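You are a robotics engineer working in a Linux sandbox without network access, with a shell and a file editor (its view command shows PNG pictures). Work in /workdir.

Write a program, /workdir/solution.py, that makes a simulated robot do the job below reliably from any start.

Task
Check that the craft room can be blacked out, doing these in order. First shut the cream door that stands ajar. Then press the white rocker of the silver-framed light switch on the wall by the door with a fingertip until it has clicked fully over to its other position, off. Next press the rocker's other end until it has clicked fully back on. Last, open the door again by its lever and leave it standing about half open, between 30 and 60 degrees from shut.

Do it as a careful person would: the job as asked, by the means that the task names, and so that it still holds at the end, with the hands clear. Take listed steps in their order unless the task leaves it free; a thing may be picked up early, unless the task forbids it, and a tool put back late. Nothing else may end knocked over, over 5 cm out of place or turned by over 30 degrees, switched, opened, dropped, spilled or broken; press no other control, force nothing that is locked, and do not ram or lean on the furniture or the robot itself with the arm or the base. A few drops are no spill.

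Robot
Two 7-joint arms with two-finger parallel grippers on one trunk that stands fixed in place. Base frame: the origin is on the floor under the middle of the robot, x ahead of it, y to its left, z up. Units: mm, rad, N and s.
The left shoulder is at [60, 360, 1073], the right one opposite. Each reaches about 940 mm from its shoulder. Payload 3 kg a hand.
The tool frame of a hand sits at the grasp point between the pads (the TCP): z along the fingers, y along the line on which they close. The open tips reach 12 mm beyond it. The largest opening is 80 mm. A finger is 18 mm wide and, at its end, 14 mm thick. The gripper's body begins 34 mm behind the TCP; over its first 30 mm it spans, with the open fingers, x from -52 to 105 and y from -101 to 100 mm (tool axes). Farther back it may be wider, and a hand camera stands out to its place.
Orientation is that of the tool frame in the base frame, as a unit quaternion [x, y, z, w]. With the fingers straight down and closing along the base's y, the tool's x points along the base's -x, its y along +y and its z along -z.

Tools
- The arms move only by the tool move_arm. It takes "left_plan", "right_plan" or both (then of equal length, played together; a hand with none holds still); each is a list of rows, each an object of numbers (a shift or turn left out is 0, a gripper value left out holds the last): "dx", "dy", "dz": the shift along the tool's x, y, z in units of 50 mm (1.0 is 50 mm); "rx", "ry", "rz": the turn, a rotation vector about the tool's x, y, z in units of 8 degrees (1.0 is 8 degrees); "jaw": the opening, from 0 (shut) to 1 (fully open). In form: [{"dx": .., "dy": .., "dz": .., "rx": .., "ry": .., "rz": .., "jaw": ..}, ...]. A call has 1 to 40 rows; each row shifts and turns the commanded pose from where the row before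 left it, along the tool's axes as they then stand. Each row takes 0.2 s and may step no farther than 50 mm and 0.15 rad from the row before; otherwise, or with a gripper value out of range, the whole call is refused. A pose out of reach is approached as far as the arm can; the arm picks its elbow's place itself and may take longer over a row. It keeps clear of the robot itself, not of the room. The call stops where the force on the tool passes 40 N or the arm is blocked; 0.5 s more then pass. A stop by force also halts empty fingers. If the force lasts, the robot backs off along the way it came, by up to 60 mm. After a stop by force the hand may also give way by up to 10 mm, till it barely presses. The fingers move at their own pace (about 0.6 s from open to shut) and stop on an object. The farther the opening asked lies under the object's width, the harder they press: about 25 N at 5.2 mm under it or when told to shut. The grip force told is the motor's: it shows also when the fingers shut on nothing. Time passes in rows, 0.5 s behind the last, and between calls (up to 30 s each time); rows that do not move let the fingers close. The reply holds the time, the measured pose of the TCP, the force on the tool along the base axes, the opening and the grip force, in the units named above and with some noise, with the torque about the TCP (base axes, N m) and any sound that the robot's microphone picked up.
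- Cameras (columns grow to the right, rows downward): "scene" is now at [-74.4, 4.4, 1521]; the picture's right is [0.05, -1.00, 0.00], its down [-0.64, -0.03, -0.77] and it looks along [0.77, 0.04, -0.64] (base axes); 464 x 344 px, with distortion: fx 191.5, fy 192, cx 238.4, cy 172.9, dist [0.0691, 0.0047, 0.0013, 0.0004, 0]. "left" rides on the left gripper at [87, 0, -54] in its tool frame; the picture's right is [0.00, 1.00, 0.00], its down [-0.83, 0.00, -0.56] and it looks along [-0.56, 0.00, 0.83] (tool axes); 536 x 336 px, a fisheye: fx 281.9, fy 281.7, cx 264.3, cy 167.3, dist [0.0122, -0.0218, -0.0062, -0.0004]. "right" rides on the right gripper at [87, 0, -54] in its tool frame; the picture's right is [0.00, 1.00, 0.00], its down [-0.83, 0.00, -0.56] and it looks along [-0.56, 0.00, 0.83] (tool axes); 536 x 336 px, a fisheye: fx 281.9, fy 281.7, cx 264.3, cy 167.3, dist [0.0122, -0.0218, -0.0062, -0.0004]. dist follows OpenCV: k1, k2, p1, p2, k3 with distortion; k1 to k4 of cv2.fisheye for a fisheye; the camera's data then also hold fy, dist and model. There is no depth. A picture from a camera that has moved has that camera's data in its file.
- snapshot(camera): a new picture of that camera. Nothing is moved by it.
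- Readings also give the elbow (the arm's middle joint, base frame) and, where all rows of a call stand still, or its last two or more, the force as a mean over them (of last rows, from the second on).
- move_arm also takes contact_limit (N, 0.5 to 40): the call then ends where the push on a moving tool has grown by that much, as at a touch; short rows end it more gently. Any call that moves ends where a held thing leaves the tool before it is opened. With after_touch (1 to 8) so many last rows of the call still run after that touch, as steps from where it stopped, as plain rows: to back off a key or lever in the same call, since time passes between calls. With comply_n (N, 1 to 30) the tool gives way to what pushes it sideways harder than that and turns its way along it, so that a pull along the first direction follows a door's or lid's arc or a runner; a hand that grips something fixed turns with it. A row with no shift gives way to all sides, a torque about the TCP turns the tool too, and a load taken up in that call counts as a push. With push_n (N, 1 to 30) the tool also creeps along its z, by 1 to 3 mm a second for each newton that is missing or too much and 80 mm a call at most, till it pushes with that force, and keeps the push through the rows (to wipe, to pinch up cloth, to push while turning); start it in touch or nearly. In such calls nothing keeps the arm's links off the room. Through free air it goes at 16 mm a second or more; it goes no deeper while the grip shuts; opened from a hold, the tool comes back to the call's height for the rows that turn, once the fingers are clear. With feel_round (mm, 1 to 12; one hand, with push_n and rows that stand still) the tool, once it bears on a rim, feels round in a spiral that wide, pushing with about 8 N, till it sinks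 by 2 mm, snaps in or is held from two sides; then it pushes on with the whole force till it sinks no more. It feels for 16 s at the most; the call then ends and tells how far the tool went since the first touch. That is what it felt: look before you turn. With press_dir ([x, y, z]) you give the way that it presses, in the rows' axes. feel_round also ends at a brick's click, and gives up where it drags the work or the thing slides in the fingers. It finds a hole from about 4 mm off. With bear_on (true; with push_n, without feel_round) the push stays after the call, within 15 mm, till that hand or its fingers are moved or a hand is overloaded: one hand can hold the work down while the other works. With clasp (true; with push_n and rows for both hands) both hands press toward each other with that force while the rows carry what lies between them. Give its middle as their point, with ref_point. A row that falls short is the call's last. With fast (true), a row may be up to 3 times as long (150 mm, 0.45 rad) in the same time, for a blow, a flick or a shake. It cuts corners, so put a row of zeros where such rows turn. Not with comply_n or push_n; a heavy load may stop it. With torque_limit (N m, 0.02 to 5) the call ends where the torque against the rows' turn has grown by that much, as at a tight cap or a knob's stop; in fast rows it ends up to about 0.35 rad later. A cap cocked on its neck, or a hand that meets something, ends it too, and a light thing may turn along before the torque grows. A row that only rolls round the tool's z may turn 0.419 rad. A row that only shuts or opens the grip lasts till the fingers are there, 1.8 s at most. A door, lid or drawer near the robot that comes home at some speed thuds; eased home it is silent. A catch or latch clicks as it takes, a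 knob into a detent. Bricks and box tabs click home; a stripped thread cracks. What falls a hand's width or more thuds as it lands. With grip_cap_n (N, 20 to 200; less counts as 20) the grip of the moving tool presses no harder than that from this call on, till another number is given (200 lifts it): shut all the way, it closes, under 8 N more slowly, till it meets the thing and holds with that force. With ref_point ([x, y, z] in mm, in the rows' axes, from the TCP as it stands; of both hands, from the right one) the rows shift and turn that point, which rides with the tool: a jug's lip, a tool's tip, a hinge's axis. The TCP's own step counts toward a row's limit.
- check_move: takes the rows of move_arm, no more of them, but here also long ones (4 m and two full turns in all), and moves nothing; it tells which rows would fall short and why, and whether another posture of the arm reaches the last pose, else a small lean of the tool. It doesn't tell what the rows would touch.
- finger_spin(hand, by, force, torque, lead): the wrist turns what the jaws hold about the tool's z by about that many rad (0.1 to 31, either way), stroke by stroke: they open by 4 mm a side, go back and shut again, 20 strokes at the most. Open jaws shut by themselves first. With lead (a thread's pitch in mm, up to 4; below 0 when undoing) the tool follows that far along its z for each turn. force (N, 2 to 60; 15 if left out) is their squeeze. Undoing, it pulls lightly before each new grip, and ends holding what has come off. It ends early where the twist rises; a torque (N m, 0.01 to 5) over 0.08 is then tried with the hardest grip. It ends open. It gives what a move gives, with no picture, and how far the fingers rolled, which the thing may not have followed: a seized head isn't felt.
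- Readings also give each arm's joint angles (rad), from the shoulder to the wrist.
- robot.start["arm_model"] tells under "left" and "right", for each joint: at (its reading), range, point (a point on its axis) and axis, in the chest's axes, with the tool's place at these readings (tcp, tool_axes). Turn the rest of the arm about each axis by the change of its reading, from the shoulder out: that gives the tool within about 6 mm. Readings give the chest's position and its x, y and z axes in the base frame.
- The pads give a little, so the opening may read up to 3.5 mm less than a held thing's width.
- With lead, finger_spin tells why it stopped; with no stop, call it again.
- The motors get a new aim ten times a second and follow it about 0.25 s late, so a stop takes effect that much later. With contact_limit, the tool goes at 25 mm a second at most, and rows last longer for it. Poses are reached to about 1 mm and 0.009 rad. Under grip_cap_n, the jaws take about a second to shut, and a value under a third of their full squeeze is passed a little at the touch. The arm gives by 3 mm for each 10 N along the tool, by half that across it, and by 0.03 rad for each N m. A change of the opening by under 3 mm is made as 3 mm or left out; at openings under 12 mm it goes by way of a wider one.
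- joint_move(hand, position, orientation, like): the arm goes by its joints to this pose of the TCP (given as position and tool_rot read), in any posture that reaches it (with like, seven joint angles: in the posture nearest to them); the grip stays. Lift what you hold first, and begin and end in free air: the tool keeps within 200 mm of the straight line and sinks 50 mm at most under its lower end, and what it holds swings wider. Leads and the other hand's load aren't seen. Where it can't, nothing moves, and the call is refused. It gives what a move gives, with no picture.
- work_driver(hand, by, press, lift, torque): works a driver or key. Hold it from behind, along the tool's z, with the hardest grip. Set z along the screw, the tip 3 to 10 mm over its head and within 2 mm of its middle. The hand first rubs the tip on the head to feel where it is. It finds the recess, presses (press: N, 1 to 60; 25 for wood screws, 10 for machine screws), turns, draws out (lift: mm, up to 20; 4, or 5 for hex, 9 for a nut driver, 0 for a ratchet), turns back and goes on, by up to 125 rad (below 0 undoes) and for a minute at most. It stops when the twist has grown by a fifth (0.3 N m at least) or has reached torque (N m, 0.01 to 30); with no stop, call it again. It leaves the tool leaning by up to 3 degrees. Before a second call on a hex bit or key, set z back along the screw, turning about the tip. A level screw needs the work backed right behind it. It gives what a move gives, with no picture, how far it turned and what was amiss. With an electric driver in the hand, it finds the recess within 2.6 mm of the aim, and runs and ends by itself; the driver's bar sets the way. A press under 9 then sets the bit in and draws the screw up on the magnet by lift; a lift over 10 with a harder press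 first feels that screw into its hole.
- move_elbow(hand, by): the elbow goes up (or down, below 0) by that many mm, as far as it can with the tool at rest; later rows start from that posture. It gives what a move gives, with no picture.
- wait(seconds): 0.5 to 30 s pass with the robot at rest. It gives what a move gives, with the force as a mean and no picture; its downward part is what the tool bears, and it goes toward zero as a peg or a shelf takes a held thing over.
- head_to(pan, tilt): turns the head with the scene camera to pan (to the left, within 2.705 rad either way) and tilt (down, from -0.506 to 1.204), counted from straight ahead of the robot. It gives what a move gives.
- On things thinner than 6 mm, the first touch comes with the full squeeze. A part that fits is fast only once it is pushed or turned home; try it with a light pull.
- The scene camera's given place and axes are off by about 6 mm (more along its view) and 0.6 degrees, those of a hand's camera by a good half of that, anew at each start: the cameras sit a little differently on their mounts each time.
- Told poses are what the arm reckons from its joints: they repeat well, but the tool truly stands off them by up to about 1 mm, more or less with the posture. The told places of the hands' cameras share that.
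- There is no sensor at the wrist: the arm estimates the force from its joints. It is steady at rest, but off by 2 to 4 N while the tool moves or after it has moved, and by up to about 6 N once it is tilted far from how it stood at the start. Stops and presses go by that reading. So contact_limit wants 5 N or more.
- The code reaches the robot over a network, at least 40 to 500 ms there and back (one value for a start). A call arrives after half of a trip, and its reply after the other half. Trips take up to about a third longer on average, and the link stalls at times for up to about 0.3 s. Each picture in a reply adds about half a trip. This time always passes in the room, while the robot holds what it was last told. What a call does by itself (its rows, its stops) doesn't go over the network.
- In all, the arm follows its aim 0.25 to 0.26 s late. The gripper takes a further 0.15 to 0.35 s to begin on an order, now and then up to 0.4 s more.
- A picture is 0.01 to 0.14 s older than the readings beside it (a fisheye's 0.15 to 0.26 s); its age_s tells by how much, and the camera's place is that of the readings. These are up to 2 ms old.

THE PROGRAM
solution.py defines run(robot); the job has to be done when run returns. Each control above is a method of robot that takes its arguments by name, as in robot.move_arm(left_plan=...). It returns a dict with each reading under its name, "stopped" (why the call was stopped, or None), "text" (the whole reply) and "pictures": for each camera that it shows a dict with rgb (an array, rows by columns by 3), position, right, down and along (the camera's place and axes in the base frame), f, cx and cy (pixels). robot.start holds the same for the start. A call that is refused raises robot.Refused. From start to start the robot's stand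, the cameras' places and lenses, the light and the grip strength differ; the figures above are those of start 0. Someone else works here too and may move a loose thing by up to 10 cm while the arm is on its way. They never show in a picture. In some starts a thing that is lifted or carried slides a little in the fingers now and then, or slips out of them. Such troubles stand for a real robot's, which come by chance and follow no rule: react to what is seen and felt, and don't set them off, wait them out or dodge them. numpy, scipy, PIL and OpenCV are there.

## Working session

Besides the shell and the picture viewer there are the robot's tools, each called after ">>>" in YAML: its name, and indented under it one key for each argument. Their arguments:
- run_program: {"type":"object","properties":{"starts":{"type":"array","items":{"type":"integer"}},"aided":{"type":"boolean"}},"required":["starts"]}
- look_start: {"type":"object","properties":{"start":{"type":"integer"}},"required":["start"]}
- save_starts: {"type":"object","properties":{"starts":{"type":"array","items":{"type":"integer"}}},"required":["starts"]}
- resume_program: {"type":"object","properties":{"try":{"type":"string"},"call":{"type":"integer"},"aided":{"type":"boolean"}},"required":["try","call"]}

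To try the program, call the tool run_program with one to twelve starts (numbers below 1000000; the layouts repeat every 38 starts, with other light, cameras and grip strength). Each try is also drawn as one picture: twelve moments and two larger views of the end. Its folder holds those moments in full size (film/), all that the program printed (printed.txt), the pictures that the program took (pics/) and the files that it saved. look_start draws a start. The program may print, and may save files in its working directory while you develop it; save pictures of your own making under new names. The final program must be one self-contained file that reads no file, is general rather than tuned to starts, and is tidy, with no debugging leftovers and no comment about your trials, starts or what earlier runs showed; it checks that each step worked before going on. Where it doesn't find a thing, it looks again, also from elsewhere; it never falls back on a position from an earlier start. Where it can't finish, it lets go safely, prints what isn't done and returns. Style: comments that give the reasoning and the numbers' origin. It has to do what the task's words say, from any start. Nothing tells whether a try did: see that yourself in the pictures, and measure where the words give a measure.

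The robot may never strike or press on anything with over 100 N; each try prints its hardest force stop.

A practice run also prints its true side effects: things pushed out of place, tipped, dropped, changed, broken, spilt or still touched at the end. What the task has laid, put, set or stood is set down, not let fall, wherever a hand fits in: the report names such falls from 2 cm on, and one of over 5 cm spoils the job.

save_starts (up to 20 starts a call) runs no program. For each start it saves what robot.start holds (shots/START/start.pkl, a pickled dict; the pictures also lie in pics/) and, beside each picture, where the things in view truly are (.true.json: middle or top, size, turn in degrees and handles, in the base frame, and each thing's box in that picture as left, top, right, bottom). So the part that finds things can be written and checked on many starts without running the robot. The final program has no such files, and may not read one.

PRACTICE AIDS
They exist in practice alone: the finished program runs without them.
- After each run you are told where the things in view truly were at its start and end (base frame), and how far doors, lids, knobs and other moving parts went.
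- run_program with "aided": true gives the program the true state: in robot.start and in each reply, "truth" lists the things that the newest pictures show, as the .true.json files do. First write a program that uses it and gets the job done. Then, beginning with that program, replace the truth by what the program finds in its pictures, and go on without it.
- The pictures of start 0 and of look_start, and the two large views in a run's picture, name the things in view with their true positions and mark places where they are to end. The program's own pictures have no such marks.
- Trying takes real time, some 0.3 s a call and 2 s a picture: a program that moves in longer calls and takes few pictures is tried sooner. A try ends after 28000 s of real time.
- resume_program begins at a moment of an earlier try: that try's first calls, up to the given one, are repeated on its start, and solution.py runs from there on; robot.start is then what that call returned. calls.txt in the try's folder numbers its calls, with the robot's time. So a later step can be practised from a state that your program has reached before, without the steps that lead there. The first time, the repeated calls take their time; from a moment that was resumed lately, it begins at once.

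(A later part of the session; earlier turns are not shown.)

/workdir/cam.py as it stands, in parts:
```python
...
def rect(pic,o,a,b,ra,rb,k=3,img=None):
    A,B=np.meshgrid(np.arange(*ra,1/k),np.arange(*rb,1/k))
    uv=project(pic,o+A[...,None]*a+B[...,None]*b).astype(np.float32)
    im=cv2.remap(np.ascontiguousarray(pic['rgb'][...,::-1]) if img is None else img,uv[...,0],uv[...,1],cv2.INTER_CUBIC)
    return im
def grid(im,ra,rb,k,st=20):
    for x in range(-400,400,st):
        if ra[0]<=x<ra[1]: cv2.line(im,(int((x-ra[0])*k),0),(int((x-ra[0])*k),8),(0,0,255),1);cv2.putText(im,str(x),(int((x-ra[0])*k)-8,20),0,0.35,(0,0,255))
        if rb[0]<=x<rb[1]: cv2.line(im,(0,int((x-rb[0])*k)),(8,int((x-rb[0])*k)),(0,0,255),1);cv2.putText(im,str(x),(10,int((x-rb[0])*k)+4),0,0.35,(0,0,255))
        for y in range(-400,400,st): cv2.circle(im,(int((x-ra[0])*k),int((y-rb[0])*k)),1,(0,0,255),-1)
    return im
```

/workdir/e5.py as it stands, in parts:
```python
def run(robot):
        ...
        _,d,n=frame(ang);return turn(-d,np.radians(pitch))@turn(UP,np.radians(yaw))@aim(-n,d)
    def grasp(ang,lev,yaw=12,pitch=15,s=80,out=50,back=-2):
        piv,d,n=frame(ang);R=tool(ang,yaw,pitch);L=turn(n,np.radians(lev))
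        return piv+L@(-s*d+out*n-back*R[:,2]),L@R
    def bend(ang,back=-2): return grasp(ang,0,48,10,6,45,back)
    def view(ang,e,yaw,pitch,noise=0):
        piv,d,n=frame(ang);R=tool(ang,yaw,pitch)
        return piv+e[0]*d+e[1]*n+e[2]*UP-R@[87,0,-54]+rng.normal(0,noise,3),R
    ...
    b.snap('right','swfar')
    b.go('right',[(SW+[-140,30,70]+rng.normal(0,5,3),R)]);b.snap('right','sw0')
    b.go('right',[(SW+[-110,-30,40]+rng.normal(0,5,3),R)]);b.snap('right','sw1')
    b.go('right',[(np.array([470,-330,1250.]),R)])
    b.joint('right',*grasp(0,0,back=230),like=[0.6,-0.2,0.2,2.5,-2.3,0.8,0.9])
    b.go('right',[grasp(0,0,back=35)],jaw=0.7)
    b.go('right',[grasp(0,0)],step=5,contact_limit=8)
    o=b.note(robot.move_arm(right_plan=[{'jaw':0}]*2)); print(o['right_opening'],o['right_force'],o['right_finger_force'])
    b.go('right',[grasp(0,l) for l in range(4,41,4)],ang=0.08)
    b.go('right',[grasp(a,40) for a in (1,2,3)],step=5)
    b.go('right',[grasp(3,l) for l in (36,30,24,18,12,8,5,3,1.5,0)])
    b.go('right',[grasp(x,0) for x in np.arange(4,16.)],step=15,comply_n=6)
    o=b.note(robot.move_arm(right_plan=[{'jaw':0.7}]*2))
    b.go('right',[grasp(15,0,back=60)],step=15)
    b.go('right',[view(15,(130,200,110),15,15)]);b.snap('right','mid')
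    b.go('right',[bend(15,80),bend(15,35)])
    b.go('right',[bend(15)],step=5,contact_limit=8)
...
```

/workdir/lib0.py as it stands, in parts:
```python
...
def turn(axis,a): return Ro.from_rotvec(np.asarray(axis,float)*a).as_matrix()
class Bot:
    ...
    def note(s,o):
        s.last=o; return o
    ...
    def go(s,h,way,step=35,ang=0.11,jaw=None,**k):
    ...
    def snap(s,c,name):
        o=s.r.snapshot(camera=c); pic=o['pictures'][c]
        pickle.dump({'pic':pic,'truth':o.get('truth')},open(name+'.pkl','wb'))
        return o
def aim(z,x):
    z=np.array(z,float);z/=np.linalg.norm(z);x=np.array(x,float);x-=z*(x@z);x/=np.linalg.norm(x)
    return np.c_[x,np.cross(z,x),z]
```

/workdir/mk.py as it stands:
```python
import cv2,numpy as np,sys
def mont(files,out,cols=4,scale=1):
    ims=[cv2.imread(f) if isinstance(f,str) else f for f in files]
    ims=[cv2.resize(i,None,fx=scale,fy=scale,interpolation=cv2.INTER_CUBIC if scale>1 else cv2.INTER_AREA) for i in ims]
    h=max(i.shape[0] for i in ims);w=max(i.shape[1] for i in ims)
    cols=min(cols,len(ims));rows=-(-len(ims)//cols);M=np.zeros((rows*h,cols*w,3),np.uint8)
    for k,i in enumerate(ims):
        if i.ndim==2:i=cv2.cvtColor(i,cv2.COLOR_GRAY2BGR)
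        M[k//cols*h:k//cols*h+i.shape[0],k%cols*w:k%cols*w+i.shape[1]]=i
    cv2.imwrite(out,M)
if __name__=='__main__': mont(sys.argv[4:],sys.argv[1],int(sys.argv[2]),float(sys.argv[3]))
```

View /workdir/pics/a.png

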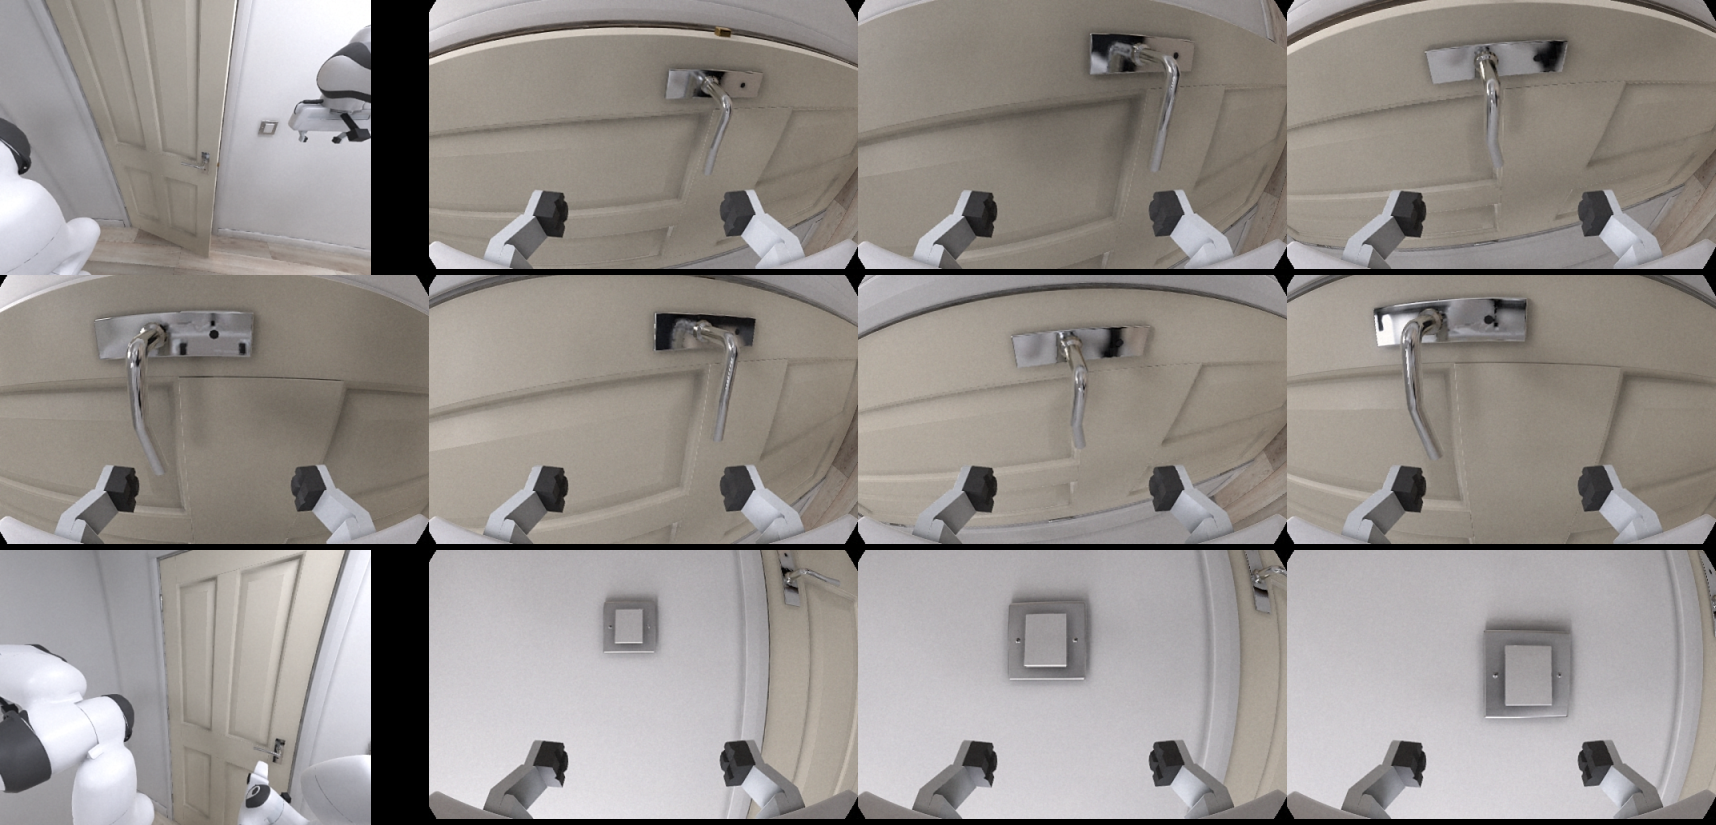

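```bash
cd /workdir; python3 - <<'E'
s=open('e5.py').read()
a=s.index("    b.go('right',[grasp(0,l) for l in range(4,41,4)]")
s=s[:a]+'''    b.go('right',[grasp(0,l) for l in range(4,45,4)],ang=0.08)
    b.go('right',[grasp(a,44) for a in (1,2,3)],step=5)
    b.go('right',[grasp(3,l) for l in (40,36,30,24,18,15,*range(13,-1,-1))])
    b.go('right',[grasp(x,0) for x in np.arange(4,24.)],step=15,comply_n=6)
    o=b.note(robot.move_arm(right_plan=[{'jaw':0.7}]*2))
    b.go('right',[grasp(23,0,back=45)],step=15)
    b.go('right',[view(23,(130,190,110),15,15)]);b.snap('right','mid')
    robot.head_to(pan=0.2,tilt=0.7);b.snap('scene','sc_mid')
    b.go('right',[bend(23,70),bend(23,35)])
    b.go('right',[bend(23)],step=5,contact_limit=8)
    o=b.note(robot.move_arm(right_plan=[{'jaw':0}]*2)); print(o['right_opening'],o['right_force'],o['right_finger_force'])
    b.go('right',[bend(x) for x in np.arange(24,41.)],step=15,comply_n=6)
    o=b.note(robot.move_arm(right_plan=[{'jaw':0.7}]*2))
    b.go('right',[bend(40,60)],step=15)
    p,R=b.cmd['right']
    b.go('right',[(p+[0,-150,60],turn([0,1,0],0.4)@R),(np.array([300,-130,1150.]),aim([0.5,0,-1],[0,-1,0]))])
    robot.head_to(pan=0.3,tilt=0.8);b.snap('scene','sc_open')
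'''
s=s.replace("grasp(ang,0,48,10,6,45,back)","grasp(ang,0,44,12,6,45,back)").replace("yaw=12,pitch=15,s=80","yaw=18,pitch=15,s=80")
open('e5.py','w').write(s)
E
cat lib0.py e5.py > solution.py
```

```text
(no output)
```

>>> run_program:
  starts: [6,22,4]
  aided: true

```text
start 6: the program ran to its end; ended at 103 s after 58 calls; force stops 0; side effects: none; picture: runs/009_start6/film.png
truly, at the start (base frame, mm): door middle [670.0, 307.0, 999.0], turned to 15.0 degrees (shut 0.0, open 100.0); light switch rocker middle [736.0, -350.0, 1143.0], turned to 7.0 degrees (shut -7.0, open 7.0); door lever middle [595.0, 28.0, 1021.0], turned to -0.0 degrees (shut 0.0, open 40.0)
truly, at the end (base frame, mm): door middle [515.0, 376.0, 999.0], turned to 39.9 degrees (shut 0.0, open 100.0); light switch rocker middle [736.0, -350.0, 1143.0], turned to 7.0 degrees (shut -7.0, open 7.0); door lever middle [329.0, 155.0, 1021.0], turned to -0.0 degrees (shut 0.0, open 40.0)
truly, parts that move: door turns from 0 (shut) to 100 (open) degrees: 15 at the start, -0 to 40 on the way, 39.9 at the end; light switch rocker turns from -7 (shut) to 7 (open) degrees: 7 at the start, 7 to 7 on the way, 7 at the end; door lever turns from 0 (shut) to 40 (open) degrees: -0 at the start, -0 to 35.8 on the way, -0 at the end
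1.7, -19.3, 1076.4] [0.559, -0.18, 0.161, 2.485, -2.421, 0.583, 1.154] [-1.2, 0.0, -0.1] None []
r t 59.9 p [ 671.1   40.5 1028.7] err [ 0.6 -0.7  0.1] 0.002 F [-2.1, 1.7, -0.3] T [0.08, -0.2, -0.53] open 56.0 q [ 0.53  0.39  0.07  1.87 -2.56  0.51  1.18] [] [-0.0, 7.0, -0.0]
r t 62.1 p [ 704.1   52.3 1020. ] err [-0.4 -0.3  0.5] 0.002 F [-1.0, 0.1, -1.3] T [0.05, -0.24, -0.42] open 56.0 q [ 0.52  0.5   0.07  1.73 -2.56  0.47  1.15] [] [-0.0, 7.0, -0.0]
16.1 [-1.2, 0.8, -4.1] 36.1
r t 67.2 p [703.2  36.5 973.1] err [-1.3  6.9  9.5] 0.012 F [0.0, 12.8, 9.0] T [0.29, 0.18, -0.43] open 15.7 q [ 0.7   0.55 -0.13  1.74 -2.02  0.51  0.08] [] [0.1, 7.0, 35.5]
r t 69.6 p [669.5  39.3 972.6] err [-0.4  6.5  9. ] 0.012 F [1.9, 14.1, 8.5] T [0.05, -0.05, -0.6] open 15.7 q [ 0.74  0.49 -0.12  1.85 -1.96  0.6   0.09] [] [3.0, 7.0, 35.8]
r t 74.2 p [ 671.8   55.5 1018.3] err [ 0.7 -0.3 -1.2] 0.018 F [-2.3, -1.4, -8.8] T [-0.17, -0.31, -0.36] open 16.1 q [ 0.6   0.43  0.02  1.84 -2.43  0.54  1.09] ['heard: thud'] [2.9, 7.0, -0.0]
r t 78.8 p [ 458.6  119.5 1018.5] err [ 0.4 -0.9 -1. ] 0.019 F [0.5, 5.6, 0.3] T [0.17, -0.31, -0.42] open 16.1 q [ 0.91  0.27  0.23  2.14 -1.71  1.19  0.87] [] [22.9, 7.0, -0.0]
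r t 82.4 p [ 412.9  123.1 1029.2] err [ 0.2 -0.8 -1.9] 0.007 F [-0.6, 2.1, 0.1] T [0.29, -0.1, -0.72] open 56.0 q [ 0.95  0.21  0.28  2.19 -1.64  1.25  0.88] [] [22.9, 7.0, -0.0]
r t 84.0 p [ 310.5   60.1 1119.3] err [ 0.5 -0.9 -3. ] 0.006 F [-0.6, 0.0, -0.9] T [0.29, -0.21, -0.41] open 56.0 q [ 1.03 -0.18  0.38  2.42 -1.34  1.34  0.72] [] [22.9, 7.0, -0.0]
r t 87.4 p [ 399.8   36.3 1022.6] err [ 0.  -1.4 -2.6] 0.002 F [-1.2, 1.1, -1.9] T [0.26, -0.3, -0.49] open 56.0 q [ 0.84 -0.11  0.19  2.63 -2.31  0.94  1.28] [] [22.9, 7.0, -0.0]
r t 89.6 p [ 433.6   50.8 1017.1] err [-0.2 -0.4 -2.6] 0.002 F [-1.4, 0.3, -2.2] T [0.22, -0.29, -0.36] open 56.0 q [ 0.81 -0.01  0.16  2.53 -2.37  0.93  1.29] [] [22.9, 7.0, -0.0]
18.5 [-1.1, 0.4, 4.9] 36.3
r t 95.3 p [ 260.1  171.4 1020.6] err [-0.   0.3  0.9] 0.079 F [1.2, 2.9, -0.5] T [0.03, -0.63, -0.83] open 17.5 q [ 1.13  0.28  0.46  2.21 -1.63  1.54  0.97] [] [40.0, 7.0, -0.0]
r t 98.5 p [ 199.   164.1 1029.3] err [-0.  -2.1  0.3] 0.013 F [-0.9, 0.6, -0.4] T [0.22, -0.16, -0.59] open 55.6 q [ 1.18  0.22  0.53  2.24 -1.51  1.56  1.02] [] [39.9, 7.0, -0.0]
r t 101.4 p [ 302.7 -132.4 1147.6] err [ 2.7 -2.4 -2.4] 0.019 F [-0.4, 0.6, 0.6] T [-0.03, 0.04, -0.19] open 55.6 q [ 1.25 -0.96 -0.25  2.72 -0.64  1.19 -0.3 ] [] [39.9, 7.0, -0.0]

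start 22: the program ran to its end; ended at 116 s after 58 calls; force stops 0; side effects: none; picture: runs/009_start22/film.png
truly, at the start (base frame, mm): door middle [770.0, 357.0, 999.0], turned to 15.0 degrees (shut 0.0, open 100.0); light switch rocker middle [836.0, -300.0, 1143.0], turned to 7.0 degrees (shut -7.0, open 7.0); door lever middle [695.0, 78.0, 1021.0], turned to -0.0 degrees (shut 0.0, open 40.0)
truly, at the end (base frame, mm): door middle [615.0, 426.0, 999.0], turned to 39.9 degrees (shut 0.0, open 100.0); light switch rocker middle [836.0, -300.0, 1143.0], turned to 7.0 degrees (shut -7.0, open 7.0); door lever middle [430.0, 204.0, 1021.0], turned to -0.0 degrees (shut 0.0, open 40.0)
truly, parts that move: door turns from 0 (shut) to 100 (open) degrees: 15 at the start, -0 to 39.9 on the way, 39.9 at the end; light switch rocker turns from -7 (shut) to 7 (open) degrees: 7 at the start, 7 to 7 on the way, 7 at the end; door lever turns from 0 (shut) to 40 (open) degrees: -0 at the start, -0 to 37.3 on the way, -0 at the end
[-0.0, 7.0]
joint right t 67.2 [591.6, 31.0, 1076.8] [0.347, 0.131, 0.321, 2.128, -2.433, 0.541, 1.065] [1.4, -1.0, -1.2] None []
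r t 69.1 p [ 770.1   90.8 1029. ] err [-0.4 -0.4  0.4] 0.005 F [1.8, 0.3, -1.1] T [0.17, 0.12, 0.04] open 55.9 q [ 0.29  0.75  0.35  1.37 -2.4   0.43  0.78] [] [-0.0, 7.0, -0.0]
r t 71.4 p [ 803.8  102.7 1019.6] err [-0.7  0.1  0.1] 0.005 F [1.0, -0.8, -0.4] T [0.11, 0.01, 0.09] open 55.9 q [ 0.31  0.9   0.34  1.15 -2.33  0.37  0.66] [] [-0.0, 7.0, -0.0]
16.3 [-2.4, -3.5, -0.8] 27.3
r t 76.9 p [803.   84.9 971. ] err [-1.5  5.3  7.4] 0.009 F [0.8, 7.7, 8.7] T [0.21, 0.33, 0.18] open 15.9 q [ 0.43  0.9   0.2   1.22 -1.85  0.54 -0.34] [] [0.1, 7.0, 37.1]
r t 79.4 p [769.6  88.2 971. ] err [-0.3  5.4  7.4] 0.013 F [3.5, 8.7, 6.8] T [0.28, 0.38, -0.12] open 15.9 q [ 0.47  0.81  0.19  1.36 -1.86  0.62 -0.24] [] [3.1, 7.0, 37.3]
r t 84.1 p [ 771.7  105.3 1018.8] err [ 0.6 -0.5 -0.7] 0.011 F [1.2, -4.1, -5.6] T [-0.11, -0.09, 0.22] open 16.3 q [ 0.38  0.78  0.28  1.34 -2.3   0.47  0.74] [] [2.9, 7.0, -0.0]
r t 88.8 p [ 557.8  170.1 1018.7] err [-0.4 -0.3 -0.8] 0.012 F [3.1, 1.8, -0.5] T [0.24, 0.06, 0.36] open 15.9 q [ 0.67  0.52  0.39  1.8  -1.82  1.17  0.73] [] [23.0, 7.0, -0.0]
r t 93.5 p [ 513.4  172.  1031.4] err [ 0.7 -1.9  0.3] 0.007 F [2.1, -3.5, 0.8] T [0.35, 0.25, 0.27] open 55.9 q [ 0.7   0.45  0.42  1.89 -1.78  1.22  0.76] [] [22.9, 7.0, -0.0]
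r t 95.2 p [ 411.3  109.2 1121.5] err [ 1.3 -1.8 -0.8] 0.006 F [1.6, -0.6, 0.8] T [0.05, 0.22, -0.03] open 55.9 q [ 0.72  0.03  0.51  2.19 -1.51  1.25  0.68] [] [22.9, 7.0, -0.0]
r t 99.5 p [ 501.1   86.6 1025.5] err [ 1.3 -1.1  0.3] 0.006 F [0.8, -0.6, -0.1] T [0.05, 0.01, 0.04] open 55.9 q [ 0.55  0.15  0.35  2.3  -2.44  0.86  1.24] [] [22.9, 7.0, -0.0]
r t 101.8 p [ 534.  100. 1020.] err [ 0.2 -1.2  0.3] 0.003 F [1.4, -0.5, -0.9] T [0.32, 0.15, 0.0] open 55.9 q [ 0.53  0.24  0.33  2.19 -2.48  0.84  1.23] [] [22.9, 7.0, -0.0]
19.2 [2.1, -0.3, 1.5] 26.9
r t 107.9 p [ 361.   220.  1020.5] err [ 0.9 -1.1  0.8] 0.031 F [2.1, 0.5, 3.3] T [-0.26, -0.28, 0.01] open 18.5 q [ 0.88  0.43  0.53  2.01 -1.83  1.45  0.92] [] [39.9, 7.0, -0.0]
r t 111.5 p [ 299.2  215.  1029.1] err [ 0.2 -1.2  0.1] 0.021 F [2.0, -2.3, -0.2] T [0.33, 0.16, 0.23] open 56.2 q [ 0.93  0.37  0.59  2.07 -1.72  1.49  0.96] [] [39.9, 7.0, -0.0]
r t 114.6 p [ 301.6 -131.9 1144.9] err [ 1.6 -1.9 -5.1] 0.018 F [-0.3, 0.6, 0.1] T [0.07, 0.12, -0.02] open 56.2 q [ 1.04 -0.94 -0.09  2.75 -0.5   1.1  -0.42] [] [39.9, 7.0, -0.0]

start 4: the program ran to its end; ended at 129 s after 58 calls; force stops 0; side effects: none; picture: runs/009_start4/film.png
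truly, at the start (base frame, mm): door middle [770.0, 307.0, 999.0], turned to 15.0 degrees (shut 0.0, open 100.0); light switch rocker middle [836.0, -350.0, 1143.0], turned to 7.0 degrees (shut -7.0, open 7.0); door lever middle [695.0, 28.0, 1021.0], turned to -0.0 degrees (shut 0.0, open 40.0)
truly, at the end (base frame, mm): door middle [615.0, 376.0, 999.0], turned to 40.0 degrees (shut 0.0, open 100.0); light switch rocker middle [836.0, -350.0, 1143.0], turned to 7.0 degrees (shut -7.0, open 7.0); door lever middle [429.0, 155.0, 1021.0], turned to -0.0 degrees (shut 0.0, open 40.0)
truly, parts that move: door turns from 0 (shut) to 100 (open) degrees: 15 at the start, -0 to 40 on the way, 40 at the end; light switch rocker turns from -7 (shut) to 7 (open) degrees: 7 at the start, 7 to 7 on the way, 7 at the end; door lever turns from 0 (shut) to 40 (open) degrees: -0 at the start, -0 to 37.6 on the way, -0 at the end
t 75.0 [591.3, -18.8, 1076.5] [0.222, 0.051, 0.37, 2.213, -2.571, 0.506, 1.189] [-1.3, 1.0, 2.6] None []
r t 77.1 p [ 770.3   41.3 1028.9] err [-0.2  0.1  0.3] 0.003 F [1.4, 1.8, 0.2] T [0.14, 0.1, -0.38] open 55.7 q [ 0.24  0.67  0.32  1.49 -2.55  0.4   0.95] [] [-0.0, 7.0, -0.0]
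r t 79.6 p [ 803.4   53.1 1019.8] err [-1.1  0.5  0.3] 0.002 F [-1.7, 3.3, 3.2] T [0.08, 0.24, -0.62] open 55.7 q [ 0.26  0.8   0.31  1.29 -2.5   0.34  0.86] [] [-0.0, 7.0, -0.0]
16.1 [-1.4, 3.4, 3.3] 39.2
r t 84.6 p [802.9  35.3 970.2] err [-1.6  5.7  6.6] 0.009 F [-0.3, 11.1, 12.1] T [0.02, 0.46, -0.3] open 15.9 q [ 0.45  0.81  0.06  1.34 -1.92  0.44 -0.19] [] [0.1, 7.0, 37.6]
r t 87.3 p [768.4  38.3 970.1] err [-1.5  5.5  6.5] 0.011 F [1.4, 10.4, 11.7] T [0.13, 0.51, -0.39] open 15.9 q [ 0.5   0.72  0.06  1.49 -1.92  0.54 -0.12] [] [3.1, 7.0, 37.6]
r t 93.0 p [ 771.8   55.5 1018.6] err [ 0.7 -0.3 -0.9] 0.015 F [-0.3, 3.3, -5.8] T [-0.36, 0.1, -0.24] open 16.1 q [ 0.35  0.69  0.23  1.46 -2.44  0.43  0.9 ] ['heard: thud'] [2.9, 7.0, -0.0]
r t 97.8 p [ 558.3  119.8 1018.4] err [ 0.1 -0.6 -1.1] 0.022 F [1.6, 3.0, 5.6] T [-0.08, 0.26, -0.19] open 16.1 q [ 0.64  0.41  0.35  1.96 -1.85  1.12  0.79] [] [22.9, 7.0, -0.0]
r t 102.0 p [ 512.8  122.6 1026.7] err [ 0.1 -1.3 -4.4] 0.005 F [1.0, 0.8, 1.0] T [0.01, 0.26, -0.05] open 55.9 q [ 0.67  0.33  0.39  2.04 -1.79  1.16  0.83] [] [22.9, 7.0, -0.0]
r t 103.9 p [ 410.1   59.1 1118.2] err [ 0.1 -1.9 -4.1] 0.012 F [0.6, 2.3, 2.4] T [0.02, 0.34, -0.28] open 55.9 q [ 0.7  -0.11  0.46  2.34 -1.5   1.15  0.71] [] [22.9, 7.0, -0.0]
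r t 109.0 p [ 499.9   36.3 1020.9] err [ 0.1 -1.4 -4.3] 0.010 F [-1.0, 1.5, 1.9] T [0.07, 0.1, -0.37] open 55.9 q [ 0.53  0.06  0.29  2.42 -2.53  0.83  1.34] [] [22.9, 7.0, -0.0]
r t 111.5 p [ 533.5   49.8 1015.7] err [-0.3 -1.4 -4. ] 0.010 F [-1.4, 1.4, -1.4] T [0.22, -0.17, -0.45] open 55.9 q [ 0.52  0.15  0.27  2.31 -2.57  0.82  1.33] [] [22.9, 7.0, -0.0]
18.4 [-0.7, 1.9, 9.4] 38.9
r t 118.3 p [ 360.4  171.  1020. ] err [ 0.3 -0.1  0.3] 0.083 F [-1.0, -0.4, -11.9] T [0.01, 0.12, -0.33] open 17.5 q [ 0.86  0.32  0.52  2.17 -1.79  1.43  0.93] [] [40.0, 7.0, -0.0]
r t 123.1 p [ 300.1  165.4 1032. ] err [ 1.1 -0.8  3. ] 0.011 F [0.6, 2.0, 2.2] T [0.17, 0.25, -0.37] open 56.4 q [ 0.9   0.23  0.59  2.24 -1.69  1.43  1.  ] [] [40.0, 7.0, -0.0]
r t 126.4 p [ 302.4 -131.  1151.7] err [ 2.4 -1.   1.7] 0.012 F [-1.3, 1.1, 1.4] T [-0.06, 0.03, -0.02] open 56.4 q [ 1.09 -0.94 -0.13  2.73 -0.54  1.13 -0.4 ] [] [40.0, 7.0, -0.0]
```

```bash
cd /workdir; cat > per.py <<'E'
import cv2
import numpy as np
UP=np.array([0,0,1.])
from cam import project

def tint(rgb):
    """Log ratios red/green and blue/green and log brightness."""
    lg=np.log(cv2.GaussianBlur(rgb.astype(np.float32),(0,0),0.7)+4)
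    return np.dstack([lg[...,0]-lg[...,1],lg[...,2]-lg[...,1],lg.mean(2)])

def local_median(t,size):
    out=[]
    for c,(lo,hi) in enumerate([(-.4,.4),(-.6,.4),(1,5.6)]):
        q=np.clip((t[...,c]-lo)/(hi-lo)*255+.5,0,255).astype(np.uint8)
        out.append(cv2.medianBlur(q,size).astype(np.float32)/255*(hi-lo)+lo)
    return np.dstack(out)

def metal_map(pic,size):
    t=tint(pic['rgb']); d=t-local_median(t,size)
    hue=np.hypot(d[...,0],d[...,1])
    return np.clip(np.maximum((hue-0.02)/0.06,(np.abs(d[...,2])-0.2)/0.3),0,1).astype(np.float32)
E
cat > t5.py <<'E'
from per import *;from mk import mont
import pickle
ims=[]
for r in ['008_start3','008_start7','009_start6','009_start22','009_start4']:
    for n in ['sc_ajar','far','ajar0','shut1']:
        pic=pickle.load(open(f'runs/{r}/{n}.pkl','rb'))['pic']
        m=metal_map(pic,41 if n[:3]=='sc_' else 121)
        ims.append((m*255).astype(np.uint8))
mont(ims,'pics/a.png',4,0.7)
E
python3 t5.py; python3 mk.py pics/b.png 3 0.9 runs/009_start6/pics/$(ls runs/009_start6/pics | grep png | tail -3 | sed 's/^/ runs\/009_start6\/pics\//' | tr -d '\n' | sed 's/^ runs\/009_start6\/pics\///')
```

```text
(no output)
```

View /workdir/pics/a.png

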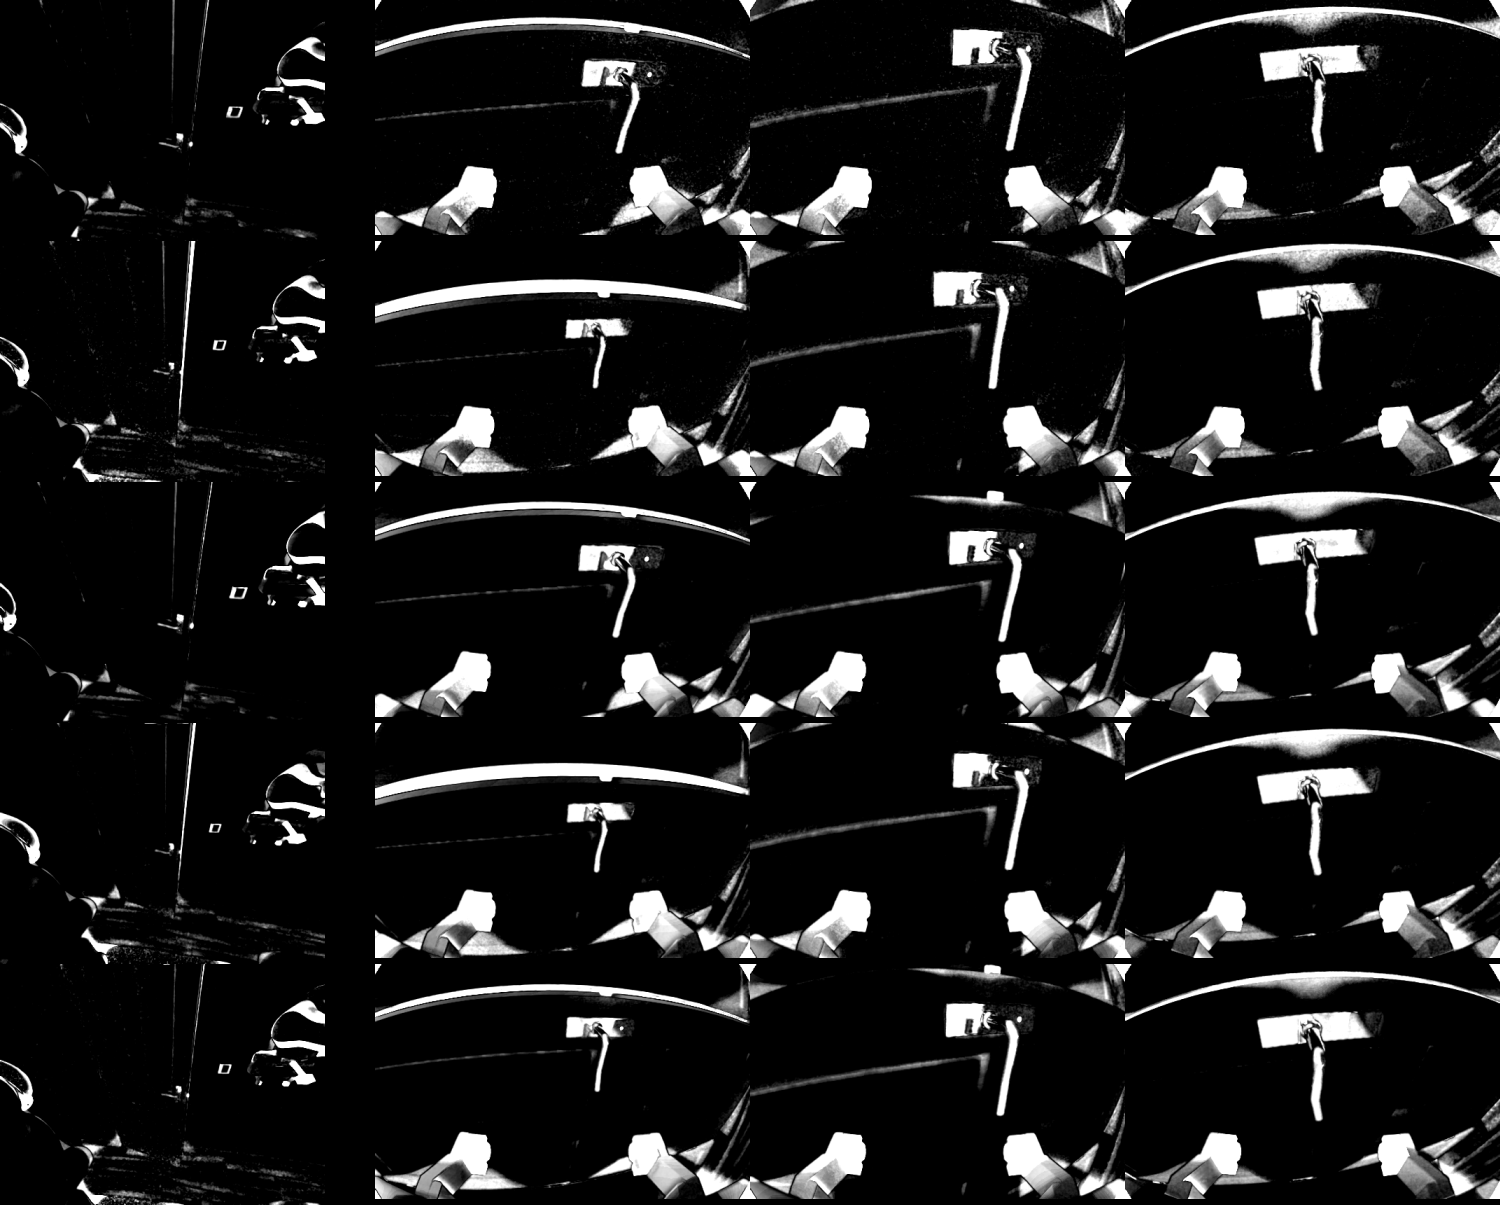

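View /workdir/pics/b.png

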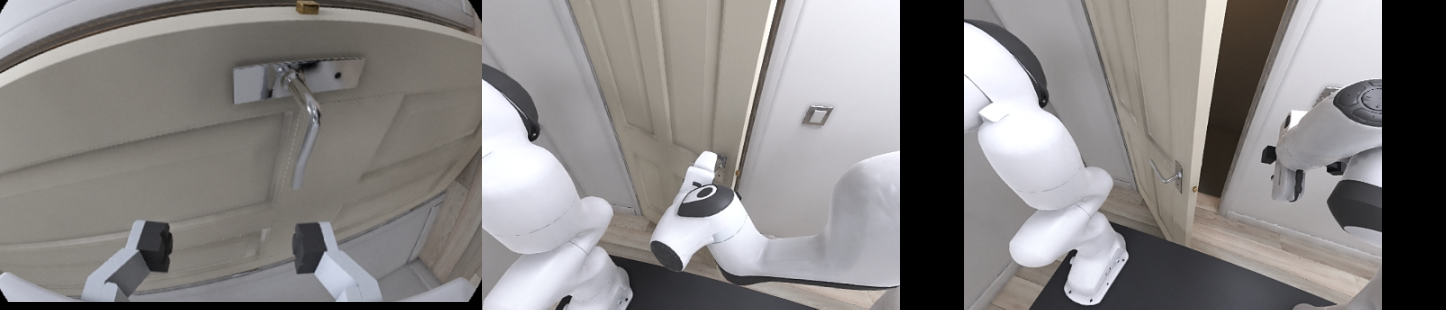

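```bash
cd /workdir; cat > vision.py <<'E'
"""Shut the door, switch the light off and on again, then open the door about half way.

The right hand does all the work; the left arm is only swung out of the door's way.
Units are mm, rad and N, in the base frame unless a comment says otherwise.
"""
import itertools

import cv2
import numpy as np
from scipy.spatial.transform import Rotation

UP = np.array([0.0, 0.0, 1.0])
DEG = np.pi / 180

# Sizes of the fittings, measured in rectified hand-camera pictures.
PLATE_HALF_WIDTH, PLATE_ABOVE, PLATE_BELOW = 20.0, 65.0, 85.0  # backplate, from the spindle
PLATE_THICKNESS = 3.0
BAR_OUT, BAR_LENGTH, BAR_RADIUS = 50.0, 125.0, 8.0  # lever bar; OUT is its axis off the door
EDGE_BEYOND_SPINDLE = 62.0  # the door's free edge
FRAME_HALF, FRAME_DEPTH = 43.0, 8.0  # the switch's square frame; its rim lies behind the rocker
ROCKER_HALF_WIDTH, ROCKER_HALF_HEIGHT = 22.0, 28.0

# The hand, in tool axes, from the robot's description.
CAMERA_IN_TOOL = np.array([87.0, 0.0, -54.0])
# Middle of the dark patch that a fully open finger pad makes in the hand camera's picture.
PAD_IN_TOOL = np.array([2.0, 44.0, 2.0])


# ---------------------------------------------------------------- geometry

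def unit(v):
    v = np.asarray(v, float)
    return v / np.linalg.norm(v, axis=-1, keepdims=True)


def turn(axis, angle):
    return Rotation.from_rotvec(np.asarray(axis, float) * angle).as_matrix()


def door_axes(heading):
    """Unit vectors along the leaf (hinge to free edge) and out of its face toward the robot.

    Heading 0 is a face square to the robot; it grows as the door swings toward the robot.
    """
    s, c = np.sin(heading), np.cos(heading)
    return np.stack([-s, -c, 0 * s], -1), np.stack([-c, s, 0 * s], -1)


# ---------------------------------------------------------------- pictures

def project(pic, points):
    """Pixels of base-frame points, by OpenCV's lens models; far off the picture if unseen."""
    offset = points - pic["position"]
    x, y, z = offset @ pic["right"], offset @ pic["down"], offset @ pic["along"]
    k = pic["dist"]
    ahead = z > 0.3 * np.hypot(x, y)  # both polynomials fold back far outside the view
    if pic["model"] == "fisheye":
        r = np.hypot(x, y) + 1e-9
        t = np.arctan2(r, z)
        gain = t * np.polyval([k[3], k[2], k[1], k[0], 1], t * t) / r
        u, v = x * gain, y * gain
    else:
        x, y = x / np.where(ahead, z, 1), y / np.where(ahead, z, 1)
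        r2 = x * x + y * y
        gain = np.polyval([k[4], k[1], k[0], 1], r2)
        u = x * gain + 2 * k[2] * x * y + k[3] * (r2 + 2 * x * x)
        v = y * gain + k[2] * (r2 + 2 * y * y) + 2 * k[3] * x * y
    pixels = np.stack([pic["f"] * u + pic["cx"], pic["fy"] * v + pic["cy"]], -1)
    return np.where(ahead[..., None], pixels, -1000.0)


def sample(pic, image, points):
    """Values of an image (in pic's pixels) at an N x M array of points; 0 outside it."""
    pixels = project(pic, points).astype(np.float32)
    return cv2.remap(image, pixels, None, cv2.INTER_LINEAR)


def log_colour(pic):
    """Logs of red/green, blue/green and brightness: gain and colour cast only shift them."""
    logs = np.log(cv2.GaussianBlur(pic["rgb"].astype(np.float32), (0, 0), 0.7) + 4)
    red, green, blue = cv2.split(logs)
    return np.dstack([red - green, blue - green, logs.mean(2)])


def surroundings(colour, size):
    """Median of log_colour over a window of that many pixels (OpenCV wants 8 bits for it)."""
    low, span = np.float32([-0.4, -0.6, 1.0]), np.float32([0.8, 1.0, 4.6])
    coded = np.clip((colour - low) / span * 255 + 0.5, 0, 255).astype(np.uint8)
    return cv2.medianBlur(coded, size) * (span / 255) + low


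def metal_map(pic):
    """0..1: how much a pixel stands out from the paint around it.

    Chrome mirrors the grey room, so its hue is about 0.15 off the cream, while the panels'
    shadows change brightness only, and by less than 0.3. Grain is about 0.02 in hue.
    The window is some three times as wide as the backplate looks in either camera.
    """
    colour = log_colour(pic)
    change = colour - surroundings(colour, 121 if pic["model"] == "fisheye" else 41)
    by_hue = (np.hypot(change[..., 0], change[..., 1]) - 0.02) / 0.06
    by_brightness = (np.abs(change[..., 2]) - 0.2) / 0.3
    return np.clip(np.maximum(by_hue, by_brightness), 0, 1).astype(np.float32)


def climb(score, pose, steps, halvings):
    """Pattern search for the best score near a pose; a step of 0 holds that number fixed."""
    moves = np.array(list(itertools.product(*[(0, -s, s) if s else (0,) for s in steps])))
    for _ in range(halvings + 1):
        for _ in range(20):
            scores = score(pose + moves)
            best = int(np.argmax(scores))
            pose = pose + moves[best]
            if best == 0:
                break
        moves = moves / 2
    return pose, float(scores[best])


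def around(poses, *offsets):
    """Each pose shifted by every combination of the offsets given for its numbers."""
    shifts = np.array(list(itertools.product(*offsets)), float)
    return (np.atleast_2d(poses)[:, None] + shifts).reshape(-1, shifts.shape[1])


def best_of(score, poses):
    """The pose with the highest score, worked out in batches that cv2.remap can take."""
    scores = np.concatenate([score(poses[i:i + 4000]) for i in range(0, len(poses), 4000)])
    return poses[np.argmax(scores)]


def place(poses, local):
    """Base-frame points (N x M) of M points (along, out, up) on things at N poses.

    A pose is (x, y, z, heading).
    """
    along, out = door_axes(poses[:, 3])
    return (poses[:, None, :3] + local[:, 0, None] * along[:, None]
            + local[:, 1, None] * out[:, None] + local[:, 2, None] * UP)


def outline(half_width, top, bottom, out, grow, count=6):
    """Points on the left, right, upper and lower side of a rectangle grown by some mm."""
    t = (np.arange(count) + 0.5) / count
    heights, widths = bottom + t * (top - bottom), (2 * t - 1) * half_width * 0.8
    return np.array([(side * (half_width + grow), out, h) for side in (-1, 1) for h in heights]
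                    + [(w, out, h) for h in (top + grow, bottom - grow) for w in widths])


# ---------------------------------------------------------------- the lever

def lever_score(views, poses, margin):
    """0..1 for each pose (spindle on the door's face): metal inside the outline, paint outside.

    The outline is sampled `margin` mm to either side; a wide margin forgives a rough pose.
    """
    inner, outer = (place(poses, outline(PLATE_HALF_WIDTH, PLATE_ABOVE, -PLATE_BELOW,
                                         PLATE_THICKNESS, grow)) for grow in (-margin, margin))
    spots = [*np.linspace(20, BAR_LENGTH - margin, 8), BAR_LENGTH + margin]
    axis = place(poses, np.array([(-s, BAR_OUT, 0) for s in spots]))
    bar, past_tip = axis[:, :-1], axis[:, -1:]
    along = door_axes(poses[:, 3])[0][:, None]
    total = 0
    for pic, metal in views:
        def mean(points):
            return sample(pic, metal, points).mean(1)
        # A round bar's outline lies square to both its axis and the line of sight.
        side = unit(np.cross(along, bar - pic["position"]))
        flanks = sum(mean(bar + sign * side * max(BAR_RADIUS - margin, 0))
                     - mean(bar + sign * side * (BAR_RADIUS + margin)) for sign in (-1, 1)) / 2
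        tip = mean(bar[:, -1:]) - mean(past_tip)
        total = total + 0.45 * (mean(inner) - mean(outer)) + 0.5 * flanks + 0.05 * tip
    return total / len(views)


def fit_lever(pics, candidates, turns=True):
    """The lever's pose and score: the best candidate, refined with ever narrower margins."""
    views = [(pic, metal_map(pic)) for pic in pics]
    soft = [(pic, cv2.GaussianBlur(metal, (0, 0), 3)) for pic, metal in views]
    pose = best_of(lambda p: lever_score(soft, p, 12), candidates)
    for maps, margin, step in ((soft, 8, 6), (views, 4, 3), (views, 2, 1)):
        steps = (step, step, step, turns * step * 0.5 * DEG)
        pose, score = climb(lambda p: lever_score(maps, p, margin), pose, steps, 2)
    return pose, score
E
cat > data.py <<'E'
import pickle,numpy as np,glob
def load(r,n):
    d=pickle.load(open(f'runs/{r}/{n}.pkl','rb'));return d['pic'],{t['name']:t for t in d['truth']}
def lev(T):
    return np.array([*T['door lever']['pivot'],np.radians(T['door']['now'])])
RUNS=[r.split('/')[1] for r in sorted(glob.glob('runs/*/ajar0.pkl'))]
np.set_printoptions(precision=1,suppress=True,linewidth=200)
E
cat > t6.py <<'E'
from vision import *;from data import *;import time
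def pads(pic):
    g=pic['rgb'].astype(np.float32).mean(2);out=[]
    for x0 in (95,330):
        w=g[232:315,x0:x0+105]
        m=(w<0.55*np.median(g[200:232,x0:x0+105])).astype(np.uint8)
        m=cv2.morphologyEx(m,cv2.MORPH_OPEN,np.ones((5,5),np.uint8))
        n,l,st,c=cv2.connectedComponentsWithStats(m);k=1+np.argmax(st[1:,4]);out+= [c[k,0]+x0-pic['cx'],c[k,1]+232-pic['cy'],st[k,4]]
    return np.array(out)
for r in RUNS:
    for nm in ('ajar','shut'):
        L=[load(r,f'{nm}{i}') for i in range(3)];t=lev(L[0][1]);t0=time.time()
        g=t+[10,-12,8,0.05]
        p,s=fit_lever([l[0] for l in L],around(g,*[np.arange(-24,25,8)]*3,np.array([-6,0,6])*DEG))
        e=p-t;d,n=door_axes(t[3])
        print(r,nm,'d,n,z',np.array([e[:3]@d,e[:3]@n,e[2]]),'%.1f'%(e[3]/DEG),'%.2f'%s,'%.1fs'%(time.time()-t0),pads(L[0][0]),pads(L[1][0]))
E
python3 t6.py
```

```text
008_start3 ajar d,n,z [ 1.   6.7 -3. ] -0.9 0.39 0.1s [-110.8   99.3 1822.   119.9   98.1 1680. ] [-110.9   99.3 1813.   122.5   97.5 1349. ]
008_start3 shut d,n,z [ 0.   2.8 -1.8] 1.6 0.37 0.1s [-110.9   99.2 1837.   119.4   98.1 1781. ] [-111.    99.1 1823.   119.4   98.1 1782. ]
008_start7 ajar d,n,z [ 8.5 10.4  0. ] 3.9 0.33 0.1s [-114.6   97.9 1832.   119.3   96.5 1472. ] [-114.6   97.9 1828.   119.8   96.4 1416. ]
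008_start7 shut d,n,z [ 1.8  0.2 -6.8] -1.5 0.30 0.1s [-114.3   97.9 1831.   117.    97.  1765. ] [-114.4   97.8 1834.   117.    96.8 1797. ]
009_start22 ajar d,n,z [ 0.3  4.1 -3.2] -2.5 0.36 0.1s [-112.7  100.7 1820.   120.8  100.2 1410. ] [-112.6  100.7 1816.   120.9  100.3 1391. ]
009_start22 shut d,n,z [ 0.  -0.8 -2.8] 0.4 0.34 0.1s [-112.7  100.7 1832.   118.4  101.1 1740. ] [-112.6  100.5 1806.   118.5  101.1 1750. ]
009_start4 ajar d,n,z [ 2.5  3.7 -2.5] 2.7 0.36 0.1s [-120.3  103.  1947.   118.   103.9 1884. ] [-120.3  102.9 1938.   119.2  104.  1684. ]
009_start4 shut d,n,z [ 1.8  0.8 -6. ] -2.1 0.34 0.1s [-120.1  102.9 1955.   117.6  103.9 1901. ] [-120.1  102.9 1954.   117.7  103.9 1906. ]
009_start6 ajar d,n,z [-2.7  4.6  2.5] -0.3 0.36 0.1s [-119.3  103.3 1733.   107.4  104.3 1480. ] [-118.9  103.  1702.   108.   104.3 1406. ]
009_start6 shut d,n,z [-4.5 -0.5  2.8] -4.4 0.36 0.1s [-119.   103.  1712.   106.3  104.8 1653. ] [-119.   103.  1716.   106.3  104.8 1662. ]
```

```bash
cd /workdir; cat > t7.py <<'E'
from vision import *;from data import *;from mk import mont
from cam import rect,grid
ims=[]
for r in ['009_start22','008_start7']:
  for nm in ['ajar0','ajar1','ajar2']:
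    pic,T=load(r,nm);t=lev(T);d,n=door_axes(t[3])
    im=grid(rect(pic,t[:3]+50*n,d,-UP,(-150,50),(-30,30),3),(-150,50),(-30,30),3)
    m=grid(rect(pic,t[:3]+50*n,d,-UP,(-150,50),(-30,30),3,img=cv2.cvtColor((metal_map(pic)*255).astype(np.uint8),8)),(-150,50),(-30,30),3)
    ims.append(np.vstack([im,m]))
mont(ims,'pics/a.png',3)
E
python3 t7.py
```

```text
(no output)
```

View /workdir/pics/a.png

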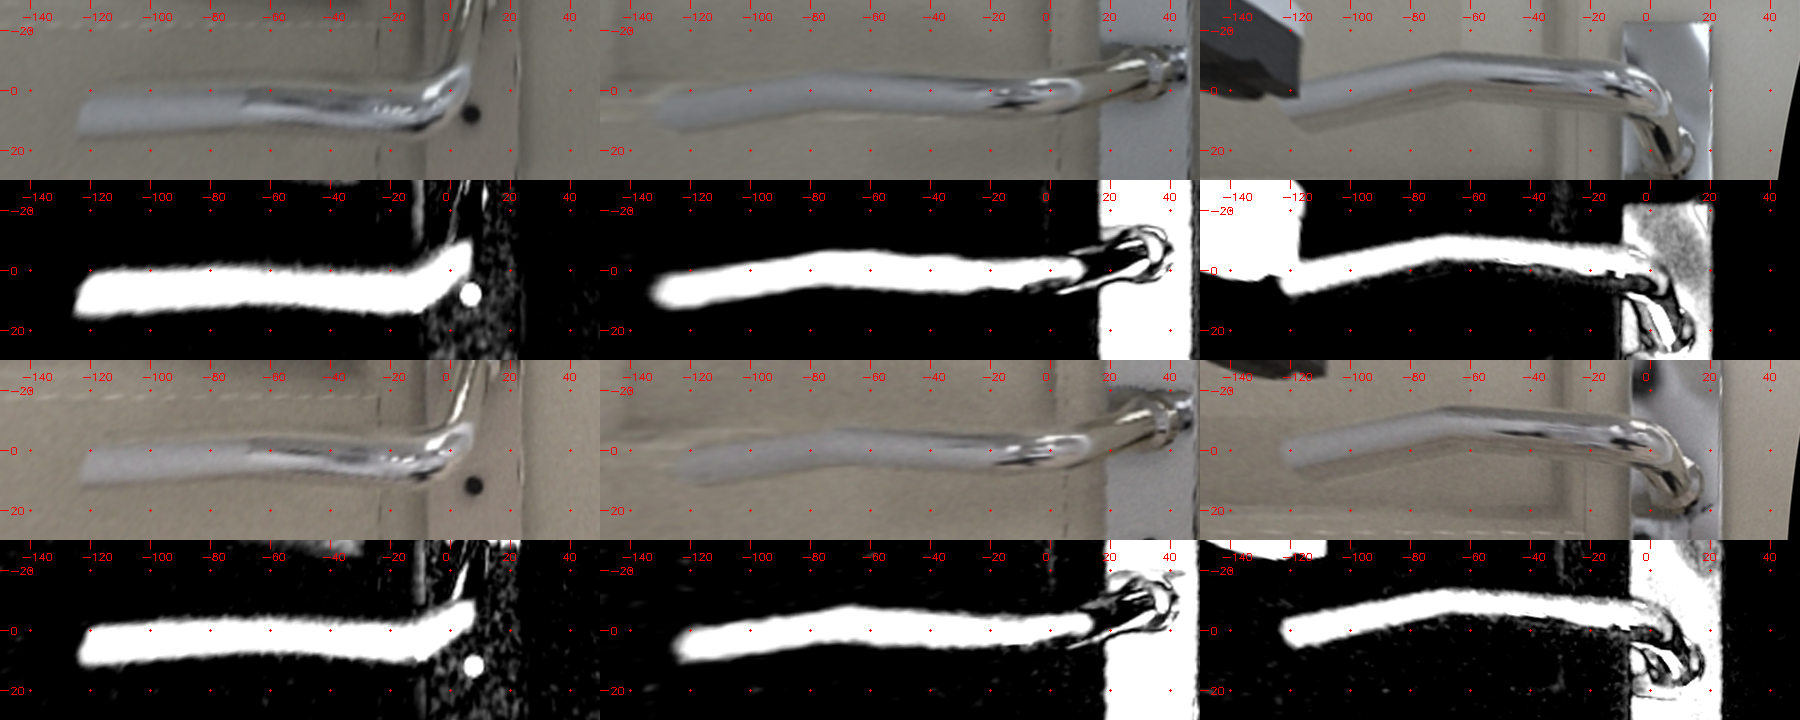

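```bash
cd /workdir; cat > t8.py <<'E'
from vision import *;from data import *;from mk import mont
ims=[]
for r in RUNS:
  for nm in ['far','ajar0','swfar']:
    pic,T=load(r,nm);ims.append(pic['rgb'][225:325,80:440,::-1].copy())
mont(ims,'pics/a.png',3,1.4)
E
python3 t8.py
```

```text
(no output)
```

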